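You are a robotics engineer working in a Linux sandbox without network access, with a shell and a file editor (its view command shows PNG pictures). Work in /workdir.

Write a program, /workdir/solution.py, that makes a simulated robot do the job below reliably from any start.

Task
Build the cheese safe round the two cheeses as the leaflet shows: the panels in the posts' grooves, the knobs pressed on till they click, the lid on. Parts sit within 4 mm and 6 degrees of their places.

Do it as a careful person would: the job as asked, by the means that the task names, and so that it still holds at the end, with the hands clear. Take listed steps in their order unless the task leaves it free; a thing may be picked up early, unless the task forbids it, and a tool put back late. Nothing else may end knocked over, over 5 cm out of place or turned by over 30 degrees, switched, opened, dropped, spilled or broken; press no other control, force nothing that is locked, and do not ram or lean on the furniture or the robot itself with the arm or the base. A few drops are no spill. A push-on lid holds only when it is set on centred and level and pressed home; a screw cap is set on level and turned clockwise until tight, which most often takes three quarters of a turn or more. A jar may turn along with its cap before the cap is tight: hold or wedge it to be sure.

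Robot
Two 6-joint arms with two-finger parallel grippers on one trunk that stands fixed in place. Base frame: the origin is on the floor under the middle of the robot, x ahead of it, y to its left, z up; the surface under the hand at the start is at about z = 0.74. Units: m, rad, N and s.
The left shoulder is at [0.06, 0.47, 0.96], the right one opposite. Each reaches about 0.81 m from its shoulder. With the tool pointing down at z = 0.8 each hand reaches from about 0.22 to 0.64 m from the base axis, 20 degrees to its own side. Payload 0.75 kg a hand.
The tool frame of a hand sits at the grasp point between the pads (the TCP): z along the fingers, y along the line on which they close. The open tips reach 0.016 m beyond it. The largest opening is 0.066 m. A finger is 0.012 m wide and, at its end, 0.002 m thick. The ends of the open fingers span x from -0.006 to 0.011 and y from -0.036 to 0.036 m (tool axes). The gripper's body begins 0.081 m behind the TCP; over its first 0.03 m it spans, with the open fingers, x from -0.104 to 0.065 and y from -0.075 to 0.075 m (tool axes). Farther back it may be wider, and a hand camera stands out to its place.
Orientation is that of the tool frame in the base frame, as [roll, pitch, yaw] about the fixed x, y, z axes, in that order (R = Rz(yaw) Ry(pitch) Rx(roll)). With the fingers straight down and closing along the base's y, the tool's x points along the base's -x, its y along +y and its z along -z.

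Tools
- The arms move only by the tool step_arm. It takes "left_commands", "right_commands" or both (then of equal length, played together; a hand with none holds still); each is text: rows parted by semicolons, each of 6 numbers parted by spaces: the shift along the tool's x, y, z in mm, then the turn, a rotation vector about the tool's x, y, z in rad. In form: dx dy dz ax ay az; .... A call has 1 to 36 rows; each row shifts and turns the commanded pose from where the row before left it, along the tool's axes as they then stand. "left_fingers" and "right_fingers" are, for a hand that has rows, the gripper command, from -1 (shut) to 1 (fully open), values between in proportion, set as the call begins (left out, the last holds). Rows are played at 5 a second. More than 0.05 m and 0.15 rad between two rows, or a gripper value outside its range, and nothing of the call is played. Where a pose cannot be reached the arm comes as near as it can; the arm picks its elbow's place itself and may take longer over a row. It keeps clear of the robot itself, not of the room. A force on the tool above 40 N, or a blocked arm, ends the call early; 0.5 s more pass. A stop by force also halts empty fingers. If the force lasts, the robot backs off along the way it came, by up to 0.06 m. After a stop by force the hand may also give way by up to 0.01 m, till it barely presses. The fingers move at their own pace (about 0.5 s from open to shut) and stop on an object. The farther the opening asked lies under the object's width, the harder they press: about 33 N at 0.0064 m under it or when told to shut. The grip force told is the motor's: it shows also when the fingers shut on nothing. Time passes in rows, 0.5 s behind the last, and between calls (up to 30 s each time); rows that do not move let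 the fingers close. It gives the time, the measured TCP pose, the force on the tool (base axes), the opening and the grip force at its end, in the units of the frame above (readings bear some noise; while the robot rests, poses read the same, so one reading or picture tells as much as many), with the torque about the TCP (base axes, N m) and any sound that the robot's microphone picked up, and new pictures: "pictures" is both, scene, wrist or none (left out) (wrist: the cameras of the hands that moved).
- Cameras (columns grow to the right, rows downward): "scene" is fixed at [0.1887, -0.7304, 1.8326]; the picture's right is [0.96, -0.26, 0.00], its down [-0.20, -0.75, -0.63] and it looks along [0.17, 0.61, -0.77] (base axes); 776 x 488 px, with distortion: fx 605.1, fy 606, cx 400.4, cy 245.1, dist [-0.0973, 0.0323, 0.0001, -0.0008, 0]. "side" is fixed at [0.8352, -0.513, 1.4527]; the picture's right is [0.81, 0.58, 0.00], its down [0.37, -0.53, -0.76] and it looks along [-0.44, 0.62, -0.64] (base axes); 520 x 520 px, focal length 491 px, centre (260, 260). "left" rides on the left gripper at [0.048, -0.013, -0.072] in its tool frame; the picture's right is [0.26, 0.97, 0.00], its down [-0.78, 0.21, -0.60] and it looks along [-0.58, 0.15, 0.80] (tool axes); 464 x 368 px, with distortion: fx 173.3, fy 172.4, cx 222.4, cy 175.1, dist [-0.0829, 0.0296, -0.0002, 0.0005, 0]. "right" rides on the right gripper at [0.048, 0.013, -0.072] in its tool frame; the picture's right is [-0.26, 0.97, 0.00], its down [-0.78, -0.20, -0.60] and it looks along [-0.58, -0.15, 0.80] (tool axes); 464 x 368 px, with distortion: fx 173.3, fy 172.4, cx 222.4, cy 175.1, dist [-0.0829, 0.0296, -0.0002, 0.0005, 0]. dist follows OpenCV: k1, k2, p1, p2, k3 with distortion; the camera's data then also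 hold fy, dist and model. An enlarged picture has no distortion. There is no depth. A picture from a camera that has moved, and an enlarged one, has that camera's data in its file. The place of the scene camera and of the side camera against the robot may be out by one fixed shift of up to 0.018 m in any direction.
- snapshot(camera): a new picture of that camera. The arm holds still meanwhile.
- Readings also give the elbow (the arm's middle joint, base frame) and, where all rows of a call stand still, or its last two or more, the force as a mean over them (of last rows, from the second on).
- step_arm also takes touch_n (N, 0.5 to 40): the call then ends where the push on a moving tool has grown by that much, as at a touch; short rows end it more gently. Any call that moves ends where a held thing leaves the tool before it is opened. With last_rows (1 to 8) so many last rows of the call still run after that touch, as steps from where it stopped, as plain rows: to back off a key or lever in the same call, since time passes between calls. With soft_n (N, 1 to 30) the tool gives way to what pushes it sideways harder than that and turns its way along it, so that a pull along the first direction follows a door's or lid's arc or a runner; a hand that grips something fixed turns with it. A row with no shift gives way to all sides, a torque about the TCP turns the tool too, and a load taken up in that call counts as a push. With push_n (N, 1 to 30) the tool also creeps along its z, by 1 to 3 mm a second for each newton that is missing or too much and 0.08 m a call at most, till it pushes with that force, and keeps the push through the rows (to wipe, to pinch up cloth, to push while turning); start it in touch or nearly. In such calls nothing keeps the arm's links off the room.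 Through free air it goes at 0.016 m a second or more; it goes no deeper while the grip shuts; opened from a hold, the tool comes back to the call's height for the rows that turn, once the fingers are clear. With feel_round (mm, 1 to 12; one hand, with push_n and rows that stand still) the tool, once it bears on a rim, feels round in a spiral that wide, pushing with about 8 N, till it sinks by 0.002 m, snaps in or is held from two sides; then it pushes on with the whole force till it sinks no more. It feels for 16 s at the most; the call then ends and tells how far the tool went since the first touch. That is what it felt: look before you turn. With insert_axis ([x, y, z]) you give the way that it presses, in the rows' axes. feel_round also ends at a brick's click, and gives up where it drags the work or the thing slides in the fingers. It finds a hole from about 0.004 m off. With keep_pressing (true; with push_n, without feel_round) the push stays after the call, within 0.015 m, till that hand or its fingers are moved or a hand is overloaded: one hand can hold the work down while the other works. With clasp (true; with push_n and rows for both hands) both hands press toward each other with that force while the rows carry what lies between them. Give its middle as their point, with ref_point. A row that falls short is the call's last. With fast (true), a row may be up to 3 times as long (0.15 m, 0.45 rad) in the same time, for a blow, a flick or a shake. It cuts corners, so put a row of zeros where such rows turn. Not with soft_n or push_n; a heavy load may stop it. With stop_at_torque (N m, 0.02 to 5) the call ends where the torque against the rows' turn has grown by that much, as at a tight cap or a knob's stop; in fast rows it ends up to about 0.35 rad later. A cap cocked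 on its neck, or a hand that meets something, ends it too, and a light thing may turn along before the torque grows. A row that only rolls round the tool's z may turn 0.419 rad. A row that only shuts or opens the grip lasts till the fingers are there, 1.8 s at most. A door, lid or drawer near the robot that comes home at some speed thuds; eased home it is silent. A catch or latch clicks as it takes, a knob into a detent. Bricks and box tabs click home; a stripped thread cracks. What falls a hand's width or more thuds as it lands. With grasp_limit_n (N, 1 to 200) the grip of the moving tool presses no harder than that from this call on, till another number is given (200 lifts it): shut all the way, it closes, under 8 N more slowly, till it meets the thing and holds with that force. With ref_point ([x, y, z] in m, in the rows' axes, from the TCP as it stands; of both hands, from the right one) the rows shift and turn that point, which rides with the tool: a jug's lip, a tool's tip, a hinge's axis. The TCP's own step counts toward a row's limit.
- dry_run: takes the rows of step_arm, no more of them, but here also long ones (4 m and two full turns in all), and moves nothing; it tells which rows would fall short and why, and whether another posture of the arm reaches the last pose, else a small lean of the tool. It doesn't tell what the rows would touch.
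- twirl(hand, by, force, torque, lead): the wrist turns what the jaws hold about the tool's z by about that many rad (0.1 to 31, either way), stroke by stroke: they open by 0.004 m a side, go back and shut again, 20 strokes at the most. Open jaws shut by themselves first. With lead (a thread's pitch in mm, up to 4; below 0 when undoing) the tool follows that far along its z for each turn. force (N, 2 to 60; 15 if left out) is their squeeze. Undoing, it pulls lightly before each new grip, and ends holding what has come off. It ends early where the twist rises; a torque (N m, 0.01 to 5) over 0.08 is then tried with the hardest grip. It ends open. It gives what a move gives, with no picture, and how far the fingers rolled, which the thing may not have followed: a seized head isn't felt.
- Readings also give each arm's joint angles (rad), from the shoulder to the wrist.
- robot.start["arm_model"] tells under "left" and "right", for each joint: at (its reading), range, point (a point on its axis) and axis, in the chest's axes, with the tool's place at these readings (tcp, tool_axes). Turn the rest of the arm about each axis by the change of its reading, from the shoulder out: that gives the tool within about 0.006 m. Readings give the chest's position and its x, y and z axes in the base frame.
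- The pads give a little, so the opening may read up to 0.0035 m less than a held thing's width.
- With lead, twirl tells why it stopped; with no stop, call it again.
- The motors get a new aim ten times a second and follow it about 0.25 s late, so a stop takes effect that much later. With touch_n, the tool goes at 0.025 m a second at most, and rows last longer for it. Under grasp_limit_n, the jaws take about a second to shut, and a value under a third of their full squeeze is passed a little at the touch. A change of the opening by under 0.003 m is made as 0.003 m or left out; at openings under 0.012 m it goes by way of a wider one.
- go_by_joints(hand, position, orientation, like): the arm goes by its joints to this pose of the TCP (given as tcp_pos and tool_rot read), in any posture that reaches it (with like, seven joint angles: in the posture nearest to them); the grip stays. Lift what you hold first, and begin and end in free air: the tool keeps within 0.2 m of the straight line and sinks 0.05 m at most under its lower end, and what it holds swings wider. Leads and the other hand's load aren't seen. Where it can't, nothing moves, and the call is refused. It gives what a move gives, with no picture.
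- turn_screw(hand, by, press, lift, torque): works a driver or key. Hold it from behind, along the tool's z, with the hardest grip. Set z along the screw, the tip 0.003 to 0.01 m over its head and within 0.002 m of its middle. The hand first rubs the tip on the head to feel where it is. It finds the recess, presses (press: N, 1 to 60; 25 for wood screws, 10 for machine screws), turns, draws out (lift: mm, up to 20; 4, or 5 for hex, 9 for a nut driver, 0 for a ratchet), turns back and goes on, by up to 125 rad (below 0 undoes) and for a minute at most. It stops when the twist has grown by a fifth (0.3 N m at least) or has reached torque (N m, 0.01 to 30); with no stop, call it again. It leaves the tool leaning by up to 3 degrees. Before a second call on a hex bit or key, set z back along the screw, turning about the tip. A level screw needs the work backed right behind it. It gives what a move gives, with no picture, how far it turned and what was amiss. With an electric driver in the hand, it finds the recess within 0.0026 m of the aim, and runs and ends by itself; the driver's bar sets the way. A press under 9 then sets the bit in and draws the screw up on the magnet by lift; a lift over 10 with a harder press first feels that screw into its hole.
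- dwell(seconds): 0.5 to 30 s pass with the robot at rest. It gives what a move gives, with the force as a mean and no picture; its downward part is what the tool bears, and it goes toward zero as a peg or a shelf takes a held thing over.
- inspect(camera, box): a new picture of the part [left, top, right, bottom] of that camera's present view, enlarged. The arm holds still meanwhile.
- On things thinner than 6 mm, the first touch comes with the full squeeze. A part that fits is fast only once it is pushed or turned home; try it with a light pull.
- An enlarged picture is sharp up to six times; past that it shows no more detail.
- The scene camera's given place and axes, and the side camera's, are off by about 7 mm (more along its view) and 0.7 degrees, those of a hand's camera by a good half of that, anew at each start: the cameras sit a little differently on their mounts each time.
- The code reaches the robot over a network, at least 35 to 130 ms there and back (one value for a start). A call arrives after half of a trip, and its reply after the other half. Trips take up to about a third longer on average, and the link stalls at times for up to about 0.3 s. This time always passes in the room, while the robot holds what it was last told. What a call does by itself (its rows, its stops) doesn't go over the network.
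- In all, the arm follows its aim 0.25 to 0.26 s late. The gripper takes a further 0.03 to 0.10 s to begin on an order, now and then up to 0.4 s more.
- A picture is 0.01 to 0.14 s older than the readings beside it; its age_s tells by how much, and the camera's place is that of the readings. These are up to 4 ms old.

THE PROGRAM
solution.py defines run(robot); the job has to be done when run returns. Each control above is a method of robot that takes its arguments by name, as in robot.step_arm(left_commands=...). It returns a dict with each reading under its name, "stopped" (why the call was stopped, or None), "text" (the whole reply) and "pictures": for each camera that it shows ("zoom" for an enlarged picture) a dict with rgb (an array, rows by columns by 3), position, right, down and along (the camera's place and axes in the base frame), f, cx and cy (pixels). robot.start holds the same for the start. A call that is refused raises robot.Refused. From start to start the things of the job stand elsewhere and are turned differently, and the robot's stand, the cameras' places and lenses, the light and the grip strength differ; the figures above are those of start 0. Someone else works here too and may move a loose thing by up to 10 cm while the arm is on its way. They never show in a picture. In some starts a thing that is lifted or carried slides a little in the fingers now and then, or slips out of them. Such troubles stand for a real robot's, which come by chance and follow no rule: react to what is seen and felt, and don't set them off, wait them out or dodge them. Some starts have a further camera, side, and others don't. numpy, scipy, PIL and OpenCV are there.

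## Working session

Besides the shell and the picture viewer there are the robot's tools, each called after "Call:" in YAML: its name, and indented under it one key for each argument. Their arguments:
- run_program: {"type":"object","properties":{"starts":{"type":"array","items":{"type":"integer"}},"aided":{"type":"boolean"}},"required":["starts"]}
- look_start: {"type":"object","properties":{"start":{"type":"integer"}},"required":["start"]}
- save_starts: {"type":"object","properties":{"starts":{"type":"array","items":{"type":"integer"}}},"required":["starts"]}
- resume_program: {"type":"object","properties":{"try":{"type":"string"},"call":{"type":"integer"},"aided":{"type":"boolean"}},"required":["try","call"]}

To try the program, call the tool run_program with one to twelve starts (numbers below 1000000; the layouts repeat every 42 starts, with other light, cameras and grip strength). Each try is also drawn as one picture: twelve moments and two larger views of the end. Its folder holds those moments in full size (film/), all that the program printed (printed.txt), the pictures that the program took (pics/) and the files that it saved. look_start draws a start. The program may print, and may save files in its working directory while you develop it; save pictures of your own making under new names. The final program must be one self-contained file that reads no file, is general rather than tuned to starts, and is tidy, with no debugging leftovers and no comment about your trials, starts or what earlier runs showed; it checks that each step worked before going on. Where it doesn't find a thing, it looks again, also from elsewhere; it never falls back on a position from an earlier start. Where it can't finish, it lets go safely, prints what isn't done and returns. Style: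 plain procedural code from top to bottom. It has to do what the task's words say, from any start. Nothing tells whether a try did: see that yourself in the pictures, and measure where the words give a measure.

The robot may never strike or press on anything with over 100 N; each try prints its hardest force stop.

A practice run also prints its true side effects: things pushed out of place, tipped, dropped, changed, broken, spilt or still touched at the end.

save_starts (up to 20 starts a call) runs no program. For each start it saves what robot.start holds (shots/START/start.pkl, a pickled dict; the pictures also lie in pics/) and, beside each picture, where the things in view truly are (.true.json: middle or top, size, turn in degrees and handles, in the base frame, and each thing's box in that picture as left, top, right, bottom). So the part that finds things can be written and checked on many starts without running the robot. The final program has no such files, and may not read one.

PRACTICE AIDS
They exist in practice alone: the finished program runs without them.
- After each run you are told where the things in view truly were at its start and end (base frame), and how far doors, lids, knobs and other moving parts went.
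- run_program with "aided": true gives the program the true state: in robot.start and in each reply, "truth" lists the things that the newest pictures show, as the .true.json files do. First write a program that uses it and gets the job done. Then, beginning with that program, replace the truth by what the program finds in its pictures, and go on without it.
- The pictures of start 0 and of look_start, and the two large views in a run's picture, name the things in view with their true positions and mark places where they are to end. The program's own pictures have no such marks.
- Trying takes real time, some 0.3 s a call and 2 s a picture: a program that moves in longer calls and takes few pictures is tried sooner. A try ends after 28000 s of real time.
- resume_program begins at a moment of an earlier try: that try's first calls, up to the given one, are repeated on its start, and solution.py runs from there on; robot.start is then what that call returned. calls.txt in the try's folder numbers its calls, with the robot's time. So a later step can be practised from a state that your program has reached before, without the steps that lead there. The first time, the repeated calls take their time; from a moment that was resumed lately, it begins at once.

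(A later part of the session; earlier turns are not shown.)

```bash
cd /workdir && sed -n 110,339p dev/src/70_plan.py; sed -n 62,100p dev/src/30_arm.py
```

```text
    spots = np.array([(x, y, TABLE) for x in np.arange(0.26, 0.74, step) for y in np.arange(-0.4, 0.8, step)])
    spots = spots[(spots[:, :2] @ LINK['ground'][:, :2].T + LINK['ground'][:, 2]).max(1) < -inset]
    room = distances(spots + (0, 0, 6 * MM), solids(among), gap + 0.06)
    return spots[room > gap], room[room > gap]


def plan_set_down(hand, thing, seats=(), among=None, keep_off=(), later=None):
    """A free spot to which a hand takes the thing, so that the left hand can take it on from there to a seat.

    By then the shapes later stand round it.  Gives the cost, the first hand's grasp and the spot.
    """
    among = shapes_of(all_but([thing])) if among is None else among
    first = stance_of(hand, thing, LIFT, among)
    second, last = (stance_of('left', thing, rise, later or among) for rise in (LIFT, size_of(thing, 'rise')))
    half = np.abs(SHAPE[thing['kind']]['corners'][:, :2]).max()
    spots, room = table_spots(0.6 * half - 0.018, 0.012, among + list(keep_off), half + 0.01)
    stretch = sum(np.maximum(0, np.abs(norm((spots - SHOULDER[h])[:, :2]) - 0.38) - 0.1) ** 2 for h in {hand, 'left'})
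    edge = np.maximum(0, (spots[:, :2] @ LINK['ground'][:, :2].T + LINK['ground'][:, 2]).max(1) + half + 0.01)
    liking = 10 * stretch + 8 * np.maximum(0, half + 0.05 - room) + 15 * edge + 0.2 * norm(spots - thing['pose'][:3, 3])
    best, tried = (np.inf, None, None), []
    for k in np.argsort(liking) if best_grasp(thing, first, resting_pose(thing))[1] is not None else []:
        if len(tried) >= (300 if best[0] > 3.5 else 15):
            break
        if stretch[k] < 0.085 and all(norm(spots[k] - other) > 0.016 for other in tried):
            tried.append(spots[k])
            T = pose(rz(0), spots[k])
            cost, grasp = best_grasp(thing, first, resting_pose(thing), first, [T])
            cost += 15 * edge[k] + 8 * max(0, half + 0.03 - room[k])
            if cost < best[0]:
                cost += best_grasp(thing, second, T, last, seats)[0]
            if cost < best[0]:
                best = cost, grasp, T
    return best


def plan_handover(giver, thing, seats):
    """How one hand takes a panel by an upper corner and passes it to the other, which sets it into a seat.

    Gives the cost, both grasps and the panel's pose at the meeting.
    """
    taker, opening = OTHER[giver], size_of(thing, 'opening')
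    taking, leaving = stance_of(giver, thing, LIFT), stance_of(taker, thing, size_of(thing, 'rise'))
    firsts = [(turn @ shift(x=-0.062, z=0.104) @ downward((0, 0, 0), yaw, tilt * np.cos(yaw)) @ inv(PAD), 0.2 * tilt)
              for turn in turns(2) for yaw in (0, np.pi) for tilt in np.radians([35, 45, 55, 65, 75])]
    firsts = [(g, cost + taking(thing['pose'] @ g)) for g, cost in firsts]
    seconds = [(g, cost + min(leaving(goal @ g) for goal in like_poses(thing, seats))) for g, cost in grasps_of('panel')]
    meetings = [pose(rz(yaw) @ ry(pitch), (x, y, 0.95)) @ turn for x in (0.27, 0.36) for y in (-0.07, 0, 0.07, 0.14)
                for yaw in np.radians([70, 90, 110]) for pitch in (-0.3, 0, 0.3) for turn in turns(2)]
    scene, points = solids(shapes_of(all_but([thing])) + list(ROOM.values())), hand_points(opening)
    best, stances = (np.inf, None, None, None), {hand: stance_of(hand, thing, 0.0, []) for hand in HANDS}
    for (first, a), (second, b) in sorted(itertools.product(firsts, seconds), key=lambda pair: pair[0][1] + pair[1][1]):
        if a + b >= best[0]:
            break
        hand_at = lambda T: solids(finger_shapes(T, opening) + [(PALM, T)])
        gap = min(clearance(apply(second @ shift(z=-back), points), hand_at(first)) for back in (0, BACK / 2, BACK))
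        for T in meetings if gap > 0.012 else []:
            cost = a + b + 40 * (0.03 - gap) + stances[giver](T @ first) + stances[taker](T @ second)
            if cost < best[0] and clearance(apply(T, np.r_[SHAPE['panel']['points'], apply(first, points)]), scene) > 0.025:
                best = cost, first, second, T
    return best


# ---------------------------------------------------------------- the safe's seats, and where to build it

SEATS = dict(
    saucer=[shift(a * MM, a * MM, 10 * MM) for a in (31, -31)],
    cheese=[shift(a * MM, a * MM, 15 * MM) for a in (31, -31)],
    post=[turn @ shift(-85 * MM, -85 * MM, 28 * MM) for turn in turns(4)],
    panel=[turn @ shift(0, 85 * MM, 28 * MM) for turn in turns(4)],
    frame=[shift(z=144 * MM)],
    knob=[turn @ shift(85 * MM, 85 * MM, 156 * MM) for turn in turns(4)],
    lid=[shift(z=148 * MM)])
PASSING_PLACE = make_shape(drums([(52, 0), (52, 20)]), gap=50)
WHOLE_SAFE = make_shape([block((-100, -100, 0), (100, 100, 178))], gap=50)


def loose(kind):
    return [t for t in THINGS if t['kind'] == kind and not t['seated']]


def free_seats(kind):
    base = THINGS[0]
    taken = [t['pose'][:3, 3] for t in THINGS if t['kind'] == kind and t['seated']]
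    seats = [T for T in (base['pose'] @ seat for seat in SEATS[kind]) if all(norm(T[:3, 3] - p) > 0.02 for p in taken)]
    if kind == 'cheese':
        saucers = [t['pose'][:3, 3] for t in THINGS if t['kind'] == 'saucer']
        seats = [shift(*min((p - T[:3, 3] for p in saucers), key=norm)[:2] / 2) @ T for T in seats]
    return seats


def slots_of(thing):
    """The poses in which a post or panel stands in its slot of the rack."""
    if not thing['home']:
        return []
    rack, slot = thing['home']
    return [rack['pose'] @ slot @ turn for turn in turns(4 if thing['kind'] == 'post' else 1)]


def swept(poses, margin=0.0):
    """The space that the base or the frame takes up on its way through the poses."""
    outline = block((-0.1 - margin, -0.1 - margin, 0), (0.1 + margin, 0.1 + margin, 0.028))
    poses = [pose(rz(yaw_of(T)), (*T[:2, 3], TABLE)) for T in poses]
    return [(make_shape([np.r_[apply(A, outline), apply(B, outline)] / MM], gap=1000), np.eye(4))
            for A, B in zip(poses, poses[1:] or poses)]


def gap_between(things, items):
    scene = solids(items)
    return min([clearance(apply(T, shape['points']), scene) for shape, T in shapes_of(things)] + [0.03])


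def reach_cost(site):
    """What it costs the left arm to reach the seats of posts and panels with the base at the site."""
    posts, total = [(SHAPE['post'], site @ seat) for seat in SEATS['post']], 0
    for thing, among in ((new_thing('post'), []), (new_thing('panel'), posts)):
        stance = stance_of('left', thing, size_of(thing, 'rise'), among)
        total += sum(min(6, best_grasp(thing, stance, site @ seat)[0]) for seat in SEATS[thing['kind']])
    return total


def outline_of(things):
    """Points round the things, seen from above."""
    rings = [flat[ConvexHull(flat).vertices] for flat in (corners_of([thing])[:, :2] for thing in things)]
    return np.concatenate([np.linspace(a, b, int(norm(a - b) / 0.006) + 2) for ring in rings for a, b in zip(ring, np.roll(ring, 1, 0))])


def side_gaps(points, A, B):
    """How near the base's sides come to each point while it slides from one pose to another."""
    share = np.linspace(0, 1, int(norm(A[:2, 3] - B[:2, 3]) / 0.012) + 2)[:, None]
    yaw = yaw_of(A) + share * yaw_of(inv(A) @ B)
    x, y = np.moveaxis(points - (A[:2, 3] + share * (B[:2, 3] - A[:2, 3]))[:, None], 2, 0)
    return np.maximum(np.abs(x * np.cos(yaw) + y * np.sin(yaw)), np.abs(y * np.cos(yaw) - x * np.sin(yaw))).min(0) - 0.1


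def brushes(points, way, gap=0.009, start=None):
    """Whether the base, sliding through these poses, comes within gap of a point, and closer than it stands at the start."""
    start = way[0] if start is None else start
    least = np.minimum(gap, side_gaps(points, start, start) - 0.002)
    return any((side_gaps(points, A, B) < least).any() for A, B in zip(way, way[1:]))


def taking_cost(thing, among=None, hands=HANDS):
    return min(plan_carry(hand, thing, among=among)[0] for hand in hands)


def plan_site(base, frame, keep_off, gap, odd_turns=()):
    """How the base slides, gap clear of what stays, to where the left arm reaches it best.

    Where no site is within reach at one go, the base goes as far left as it can, to make room for the frame.
    Gives the cost, the poses that the base passes and the frame's spot meanwhile.
    """
    small = [t for t in THINGS if t['on'] is None and t['kind'] in ROUND]
    movable = [t for t in small if plan_carry('left', t)[0] < 3]
    shut_in = [t for t in small if taking_cost(t) > 3]
    staying = [t for t in all_but(movable + [base, frame]) if t['on'] is None]
    rack, start, border = next(t for t in THINGS if t['kind'] == 'post_rack'), base['pose'], outline_of(staying)
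    square = (yaw_of(inv(start) @ rack['pose']) + np.pi / 4) % (np.pi / 2) - np.pi / 4
    rotations = [rz(yaw_of(start) + turn) for turn in (0, square, *odd_turns)]
    distance = lambda T: norm(T[:2, 3] - SHOULDER['left'][:2])
    outside = lambda T: (LINK['ground'] @ np.r_[T[:2, 3], 1]).max()
    chores = lambda blocks: sum(1.0 if t['kind'] == 'saucer' else 0.4 for t in movable if blocks(t))

    def places(inset, step, least):
        options = [pose(R, spot) for spot in table_spots(inset, step, shapes_of(staying) + keep_off, 0.1)[0] for R in rotations]
        return [T for T in options if side_gaps(border, T, T).min() > least]

    def site_cost(T):
        cost = reach_cost(T) if distance(T) < 0.58 else 6
        return cost + 2 * norm(T[:2, 3] - start[:2, 3]) if cost < 6 else 14 - 20 * min(T[1, 3] - LINK['middle'], 0.24) + 3 * distance(T)

    spots = [(15 * max(0, outside(T) + 0.05) + distance(T) + chores(lambda t: gap_between([t], [(SHAPE['frame'], T)]) < 0.012), T)
             for T in places(-0.03, 0.02, gap + 0.009) if distance(T) < 0.66]
    spots = sorted(spots + [(0, frame['pose'])], key=lambda entry: entry[0])
    sites = [(site_cost(T), T) for T in places(0.03, 0.015, gap + 0.007) if T[1, 3] > LINK['middle'] + 0.14 and distance(T) < 0.64]
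    stops = [T for T in places(0.03, 0.007, gap) if not brushes(border, [start, T], gap)]
    best = np.inf, [], frame['pose']
    for cost, site in sorted(sites, key=lambda entry: entry[0]):
        if cost > best[0]:
            break
        length = lambda T: norm(T[:2, 3] - start[:2, 3]) + norm(T[:2, 3] - site[:2, 3])
        ways = [[start, site]] + [[start, stop, site] for stop in sorted(stops, key=length)[:600]]
        way = next((way for way in ways if not brushes(border, way[-2:], gap, start)), None)
        if way:
            cost += 0.3 * len(way) + chores(lambda t: brushes(outline_of([t]), way))
            for thing in shut_in:
                among = shapes_of(all_but([thing, frame] + group_of(base))) + [(SHAPE['base'], site)]
                cost += min(8, max(0, taking_cost(thing, among) - 1.5))
            taken = swept(way)
            for effort, spot in spots:
                if cost + effort < best[0] and gap_between([new_thing('frame', spot)], taken) > gap + 0.016:
                    best = cost + effort, way, spot
    return best


def plan_slide(base, site):
    """The grasp on the base's wall with which the left hand draws it to the site."""
    stance, ahead = stance_of('left', base, 0.003), unit(site[:2, 3] - base['pose'][:2, 3])
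    best = np.inf, None
    for grasp, cost in grasps_of('base'):
        leading = unit((base['pose'] @ grasp)[:2, 3] - base['pose'][:2, 3]) @ ahead
        cost += 1.5 * (1 - leading ** 2) + 0.3 * (1 - leading)
        if cost < best[0]:
            cost += max(stance(between(base['pose'], site, share) @ grasp) for share in np.linspace(0, 1, 6))
        if cost < best[0]:
            best = cost, grasp
    if best[1] is None:
        raise Trouble('the base cannot be slid')
    return best[1]


def plan_rack_shift(thing):
    """How a rack that keeps the hands from a thing is drawn a little way off, by a part that stands in it.

    Gives the cost, the hand, that part, the grasp and the rack's new pose.
    """
    best, before = (np.inf,), taking_cost(thing)
    for rack in [t for t in THINGS if 'rack' in t['kind'] and norm(t['pose'][:3, 3] - thing['pose'][:3, 3]) < 0.25]:
        group = group_of(rack)
        others = shapes_of(all_but(group + [thing]))
        for turn, length in itertools.product(turns(8), (0.018, 0.034)):
            motion = shift(*turn[:3, 0] * length)
            moved, site = [dict(t, pose=motion @ t['pose']) for t in group], motion @ resting_pose(rack)
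            if norm(site[:2, 3] - rack['first'][:2, 3]) > 0.036 or gap_between(moved, others + shapes_of([thing])) < 6 * MM:
                continue
            cost = taking_cost(thing, others + shapes_of(moved)) + 10 * length
            for hand, part in itertools.product(HANDS, group[1:]) if cost < min(best[0], before - 1) else []:
                effort, grasp = plan_carry(hand, part)
                if cost + effort < best[0] and joints_for(hand, motion @ part['pose'] @ grasp) is not None:
                    best = cost + effort, hand, part, grasp, site
    return best
    return pose(None, SHOULDER[hand]) @ twist(cal[12:18]) @ pose(None, -SHOULDER[hand])


def tool_at(hand, q=None, cal=None):
    """The true tool pose at these joint readings (the present ones if left out)."""
    q = ARM[hand]['q'] if q is None else q
    cal = ARM[hand]['cal'] if cal is None else cal
    return root_of(hand, cal) @ links(hand, q + cal[:6] + cal[18:] * weight_torque(hand, q))[2]


def eye_of(hand, cal=None):
    """The hand camera's pose in the tool frame."""
    return CAMERA[hand]['mount'] @ twist((ARM[hand]['cal'] if cal is None else cal)[6:12])


def joints_for(hand, T, slack=0.0):
    """The joint readings that put the tool truly at T, or None beyond the joints' working range."""
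    cal = ARM[hand]['cal']
    q = ideal_joints(hand, inv(root_of(hand, cal)) @ T)
    if q is None:
        return None
    q = q - cal[:6]
    q = q - cal[18:] * weight_torque(hand, q)
    return q if np.all(q > JOINT_LOW - slack) and np.all(q < JOINT_HIGH + slack) else None


def finger_shapes(T, width):
    mirror = pose(np.diag([1.0, -1.0, 1.0]))
    return [(FINGER, T @ shift(y=width / 2)), (FINGER, T @ mirror @ shift(y=width / 2))]


def arm_shapes(hand):
    arm, T = ARM[hand], tool_at(hand)
    upper, fore, _ = links(hand, arm['q'])
    return finger_shapes(T, arm['width']) + [(PALM, T), (FOREARM, fore), (UPPER_ARM, upper)]


def read_tool(reply, hand):
    return pose(Rotation.from_euler('xyz', reply[hand + '_tool_rot']).as_matrix(), reply[hand + '_tcp_pos'])
```

```bash
cd /workdir && wc -l dev/src/* && ls runs | tail -12
```

```text
    30 dev/src/00_head.py
    65 dev/src/10_geometry.py
   200 dev/src/20_shapes.py
   118 dev/src/30_arm.py
   215 dev/src/40_vision.py
    93 dev/src/45_search.py
   185 dev/src/50_motion.py
   175 dev/src/60_calibrate.py
   204 dev/src/65_things.py
   339 dev/src/70_plan.py
   106 dev/src/75_measure.py
   274 dev/src/80_skills.py
   129 dev/src/85_recover.py
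   200 dev/src/90_job.py
    49 dev/src/95_run.py
  2382 total
022_start2
022_start4
022_start7
023_start7
024_start16
024_start17
024_start18
024_start19
024_start20
024_start21
024_start22
024_start23
```

```bash
cd /workdir && cat dev/src/80_skills.py
```

```text
# ---------------------------------------------------------------- taking and setting

LEANS = [(0, y * MM, 0, -y / 100, 0, 0) for y in (5, -5)] + [(x * MM, 0, 0, 0, x / 100, 0) for x in (5, -5)]


def holds(hand, thing):
    return abs(ARM[hand]['width'] - size_of(thing, 'width')) < (2.9 * MM if size_of(thing, 'width') < 0.01 else 5 * MM)


def wiggle(hand):
    """Moves the tool's aim round in small level circles, keeping its push.  Tells whether it got through."""
    aim = ARM[hand]['aim']
    angles = np.arange(1, 17) * np.pi / 4
    ring = [joints_for(hand, shift(r * np.cos(a), r * np.sin(a)) @ tool_at(hand, aim), 0.1)
            for r, a in zip(np.minimum(angles, 4) * MM, angles)]
    return send(hand, [q for q in ring if q is not None] + [aim] * 2)


def lower(hand, T, step=7 * MM, give=3.5 * MM):
    """Moves the tool straight to T in short steps.  Gives how far short of T it was held up, or 0.

    A held thing that sticks is wiggled.
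    """
    start = tool_at(hand)
    length = norm(T[:3, 3] - start[:3, 3])
    way, n = unit(T[:3, 3] - start[:3, 3]), int(length / step) + 1
    short = lambda: (T[:3, 3] - tool_at(hand)[:3, 3]) @ way
    for left in np.linspace(length, 0, n + 1)[1:]:
        through = glide(hand, shift(*-left * way) @ T, 0.4 * length / n + 1e-4, learn=False)
        if through and short() > left + give and left > 0 and ARM[hand]['held']:
            through = wiggle(hand)
        if not through or short() > left + give:
            return max(short(), 1e-4)
    return 0.0


def approach(hand, thing, grasp):
    """Brings the open fingers round a thing, looking at it on the way."""
    held = holder_of(thing)
    anchor(hand, ARM[hand]['aim'])
    travel(hand, thing['pose'] @ grasp @ shift(z=-BACK), size_of(thing, 'opening'))
    for back in (0.022, 0.0):
        rest(hand)
        if back and not held:
            watch_table(hand)
        before = thing['pose']
        pictures = close_ups([hand], [thing])
        if not held and not thing['askew']:
            group = group_of(root_thing(thing))
            locate(group, hand, pictures + (close_ups([hand], group) if len(group) > 1 and back else []))
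        if held or thing['on'] or thing['askew']:
            fit = fit_freely(thing, pictures, hand, thing['pose'] @ grasp, [3 * MM] * 3 + [0.04] * 3, LEANS)
            if not plausible(fit):
                thing['lost'] = not held
                raise Trouble('the %s is not seen clearly' % thing['kind'])
            set_pose(thing, fit['pose'])
        if norm((before @ grasp - thing['pose'] @ grasp)[:3, 3]) > 0.01:
            raise Moved('the %s has moved' % thing['kind'])
        T = thing['pose'] @ grasp
        if back:
            glide(hand, T @ shift(z=-back))
            settle(hand, T @ shift(z=-back), within=1.2 * MM)
        elif lower(hand, T, 0.012, 5.5 * MM):
            glide(hand, T @ shift(z=-BACK))
            thing['failed'].append(grasp)
            raise Trouble('the fingers met something at the %s' % thing['kind'])
    settle(hand, T, within=1.0 * MM, tries=3)


def close_on(hand, thing):
    rest(hand, 2, fingers=0.0)
    rest(hand, 2)
    if not holds(hand, thing):
        thing['failed'].append(inv(thing['pose']) @ tool_at(hand))
        let_go(hand, size_of(thing, 'opening'))
        raise Trouble('the grip on the %s failed' % thing['kind'])


def take_hold(hand, thing):
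    ARM[hand].update(held=thing, grip=inv(tool_at(hand)) @ thing['pose'])
    thing.update(on=None, seated=False, askew=False)


def let_go(hand, opening):
    """Opens the fingers and draws them back."""
    ARM[hand].update(held=None, grip=None)
    rest(hand, 2, fingers=opening)
    glide(hand, tool_at(hand) @ shift(z=-BACK), 0.008)


def check_hold(hand):
    """Lets the arm come to rest and makes sure that the hand still holds its thing."""
    thing = ARM[hand]['held']
    rest(hand)
    if ARM[hand]['width'] < 1.2 * MM:
        ARM[hand].update(held=None, grip=None)
        thing.update(lost=True, askew=True, pose=shift(z=TABLE - corners_of([thing])[:, 2].min()) @ thing['pose'])
        raise Trouble('the %s has slipped out of the hand' % thing['kind'])


def draw_clear(hand):
    """Makes sure that the hand holds its thing, and lifts it till it is clear of all others."""
    thing = ARM[hand]['held']
    check_hold(hand)
    for _ in range(8):
        if gap_between([thing], shapes_of(all_but([thing]))) < 4 * MM:
            glide(hand, shift(z=0.02) @ tool_at(hand), 0.005)
            check_hold(hand)


def pick(hand, thing, grasp):
    park(OTHER[hand])
    approach(hand, thing, grasp)
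    close_on(hand, thing)
    take_hold(hand, thing)
    glide(hand, shift(z=LIFT) @ tool_at(hand), 0.005)
    draw_clear(hand)
    measure_grip(hand, close_ups([hand] + fixed_cameras(), [thing]))


def best_goal(hand, places, rise):
    """Of the held thing's poses in these places, the cost of the one that suits the grip best, and that pose."""
    thing, goals = ARM[hand]['held'], [(np.inf, None)]
    for slack, extra in ((0.0, 0), (0.05, 2)):
        stance = stance_of(hand, thing, rise, slack=slack)
        goals += [(extra + stance(T @ inv(ARM[hand]['grip'])), T) for T in like_poses(thing, places)]
    return min(goals, key=lambda goal: goal[0])


def set_into(hand, holder, seats, rise, entry):
    """Sets the held thing into the one of the holder's seats that suits the grip best, and lets go.  Gives the seat.

    The thing is brought rise above it and starts to enter it entry above it.
    """
    thing = ARM[hand]['held']
    goal = best_goal(hand, seats, rise)[1]
    if goal is None:
        raise Trouble('the %s cannot be set in with this grip' % thing['kind'])
    seat = inv(holder['pose']) @ goal
    tool = lambda height: shift(z=height) @ holder['pose'] @ seat @ inv(ARM[hand]['grip'])
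    ends = lambda: apply(ARM[hand]['grip'], size_of(thing, 'ends'))

    def look():
        check_hold(hand)
        there = [thing, new_thing(thing['kind'], holder['pose'] @ seat)] if rise < 0.1 else [thing]
        pictures = close_ups([hand] + fixed_cameras(), there, 0.015)
        measure_grip(hand, pictures)
        locate(group_of(holder), hand, pictures + close_ups([hand], group_of(holder)))

    travel(hand, tool(rise))
    look()
    for _ in range(3):
        glide(hand, tool(entry + 4 * MM), 0.005)
        settle(hand, tool(entry + 4 * MM), ends(), 1.2 * MM)
        look()
        settle(hand, tool(entry + 4 * MM), ends())
        if lower(hand, tool(0)) < (5 if thing['kind'] == 'knob' else 3) * MM:
            check_hold(hand)
            let_go(hand, size_of(thing, 'opening'))
            thing.update(pose=holder['pose'] @ seat, on=holder)
            return seat
    glide(hand, tool(rise), 0.005)
    raise Trouble('the %s does not go into its place' % thing['kind'])


def check_seat(hand, thing, seat):
    """Measures a part that has been let go and notes it as seated if it sits right."""
    base = THINGS[0]
    thing['seated'] = False
    rest(hand)
    pictures = close_ups([hand] + fixed_cameras(), [thing], 0.015)
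    locate(group_of(base), hand, pictures + close_ups([hand], group_of(base)))
    along = 0.3 * MM if thing['kind'] == 'panel' else 3 * MM
    fit = fit_freely(thing, pictures, hand, thing['pose'], [along, 3 * MM, 3 * MM] + [0.05] * 3)
    thing.update(pose=fit['pose'], lost=not plausible(fit))
    miss = untwist(inv(base['pose'] @ seat) @ fit['pose'])
    if thing['lost'] or norm(miss[:2]) > 2.8 * MM or abs(miss[2]) > 3.2 * MM or norm(miss[3:]) > 0.09:
        raise Trouble('the %s does not sit right' % thing['kind'])
    thing.update(pose=base['pose'] @ seat @ twist(miss * (1, 1, 0, 0, 0, 0) * (thing['kind'] in ('saucer', 'cheese'))), seated=True)


def clicked():
    return 'snap' in LINK['heard'] or 'click' in LINK['heard']


def pressing_pose(hand, knob):
    """The most upright tool pose with the shut fingertips on a knob, and the point of them that touches it.

    A tool that has to lean does so sideways, so that the fingertips' long edge stays level.
    """
    top, stance = apply(knob['pose'], np.array([0, 0, 23 * MM])), stance_of(hand, knob, LIFT, slack=0.05)
    heading, options = np.arctan2(*(top - SHOULDER[hand])[1::-1]), []
    for tilt, side in [(0, 0)] + list(itertools.product(np.radians((0, 4, 8, 12, 17, 23, 30, 38, 46)), (1, -1))):
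        R = downward((0, 0, 0), heading, tilt)[:3, :3] @ rz(side * np.pi / 2)
        tip = np.array([2.5, -2 * np.clip(R[2, 1] / 0.1, -1, 1), 16]) * MM
        T = pose(R, top - R @ tip)
        options.append((stance(T) + 3 * tilt, T, tip))
    cost, T, tip = min(options, key=lambda option: option[0])
    if cost == np.inf:
        raise Trouble('a knob cannot be reached for pressing')
    return T, tip


def press_home(hand, knob):
    """Presses a knob straight down with the shut fingertips, harder step by step, till it clicks."""
    T, tip = pressing_pose(hand, knob)
    travel(hand, shift(z=0.015) @ T, 0.0)
    glide(hand, shift(z=5 * MM) @ T, 0.004)
    settle(hand, shift(z=5 * MM) @ T, tip[None])
    glide(hand, T, 0.003, learn=False)
    points, axes, tool = joint_axes(hand, ARM[hand]['q'])
    q, levers = ARM[hand]['q'], np.cross(axes, apply(tool, tip) - points)
    forth, back = friction_lag(hand, q, 1), friction_lag(hand, q, -1)
    start, aside = q + (forth + back) / 2 - (forth - back) / 2 * np.clip(levers[:, 2] / 0.02, -1, 1), np.zeros(2)
    springs = inv(levers[:, :2].T @ (levers[:, :2] / STIFFNESS[:, None]))
    for force in range(3, 60, 3):
        aim = start + levers @ np.r_[aside, -force] / STIFFNESS
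        if not send(hand, [aim] * 2) or clicked() or LINK['reply'][hand + '_contact_force'][2] > 36:
            break
        aside += 0.6 * springs @ np.clip((apply(T, tip) - apply(tool_at(hand), tip))[:2], -2 * MM, 2 * MM)
    glide(hand, shift(z=0.035) @ T, 0.008, learn=False)
    rest(hand, 2, fingers=size_of(knob, 'opening'))


def set_down(hand, T):
    """Stands the held thing on the table at T."""
    thing = ARM[hand]['held']
    T = best_goal(hand, [T], LIFT)[1]
    if T is None:
        raise Trouble('the %s cannot be set down with this grip' % thing['kind'])
    tool = lambda height: shift(z=height) @ T @ inv(ARM[hand]['grip'])
    travel(hand, tool(LIFT))
    check_hold(hand)
    measure_grip(hand, close_ups([hand] + fixed_cameras(), [thing]))
    watch_table(hand)
    glide(hand, tool(8 * MM), 0.006)
    if lower(hand, tool(-1 * MM), 5 * MM) > 8 * MM:
        glide(hand, tool(LIFT), 0.006)
        raise Trouble('the %s met something on its way down' % thing['kind'])
    check_hold(hand)
    thing['pose'] = pose(rz(yaw_of(thing['pose'])), (*thing['pose'][:2, 3], TABLE))
    let_go(hand, size_of(thing, 'opening'))
    rest(hand)
    locate([thing], hand, close_ups([hand], [thing]))


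def hand_over(giver, thing, second, meeting):
    taker = OTHER[giver]
    travel(giver, meeting @ inv(ARM[giver]['grip']))
    check_hold(giver)
    measure_grip(giver, close_ups([giver] + fixed_cameras(), [thing]))
    approach(taker, thing, second)
    close_on(taker, thing)
    take_hold(taker, thing)
    let_go(giver, size_of(thing, 'opening'))
    park(giver)
    check_hold(taker)
    measure_grip(taker, close_ups([taker] + fixed_cameras(), [thing]))


def slide(hand, thing, grasp, site):
    """Draws the base or a rack over the table to the site, holding it or a thing that stands in it."""
    root = root_thing(thing)
    park(OTHER[hand])
    approach(hand, thing, grasp)
    close_on(hand, thing)
    grip, group = inv(tool_at(hand)) @ resting_pose(root), group_of(root)
    glide(hand, site @ inv(grip), 0.005, learn=False)
    T = tool_at(hand) @ grip
    move_things(group, pose(rz(yaw_of(T)), (*T[:2, 3], TABLE)) @ inv(root['pose']))
    glide(hand, tool_at(hand) @ shift(z=-0.5 * MM), learn=False)
    let_go(hand, size_of(thing, 'opening'))
    rest(hand)
    locate(group, hand, close_ups([hand] + fixed_cameras(), group))
```

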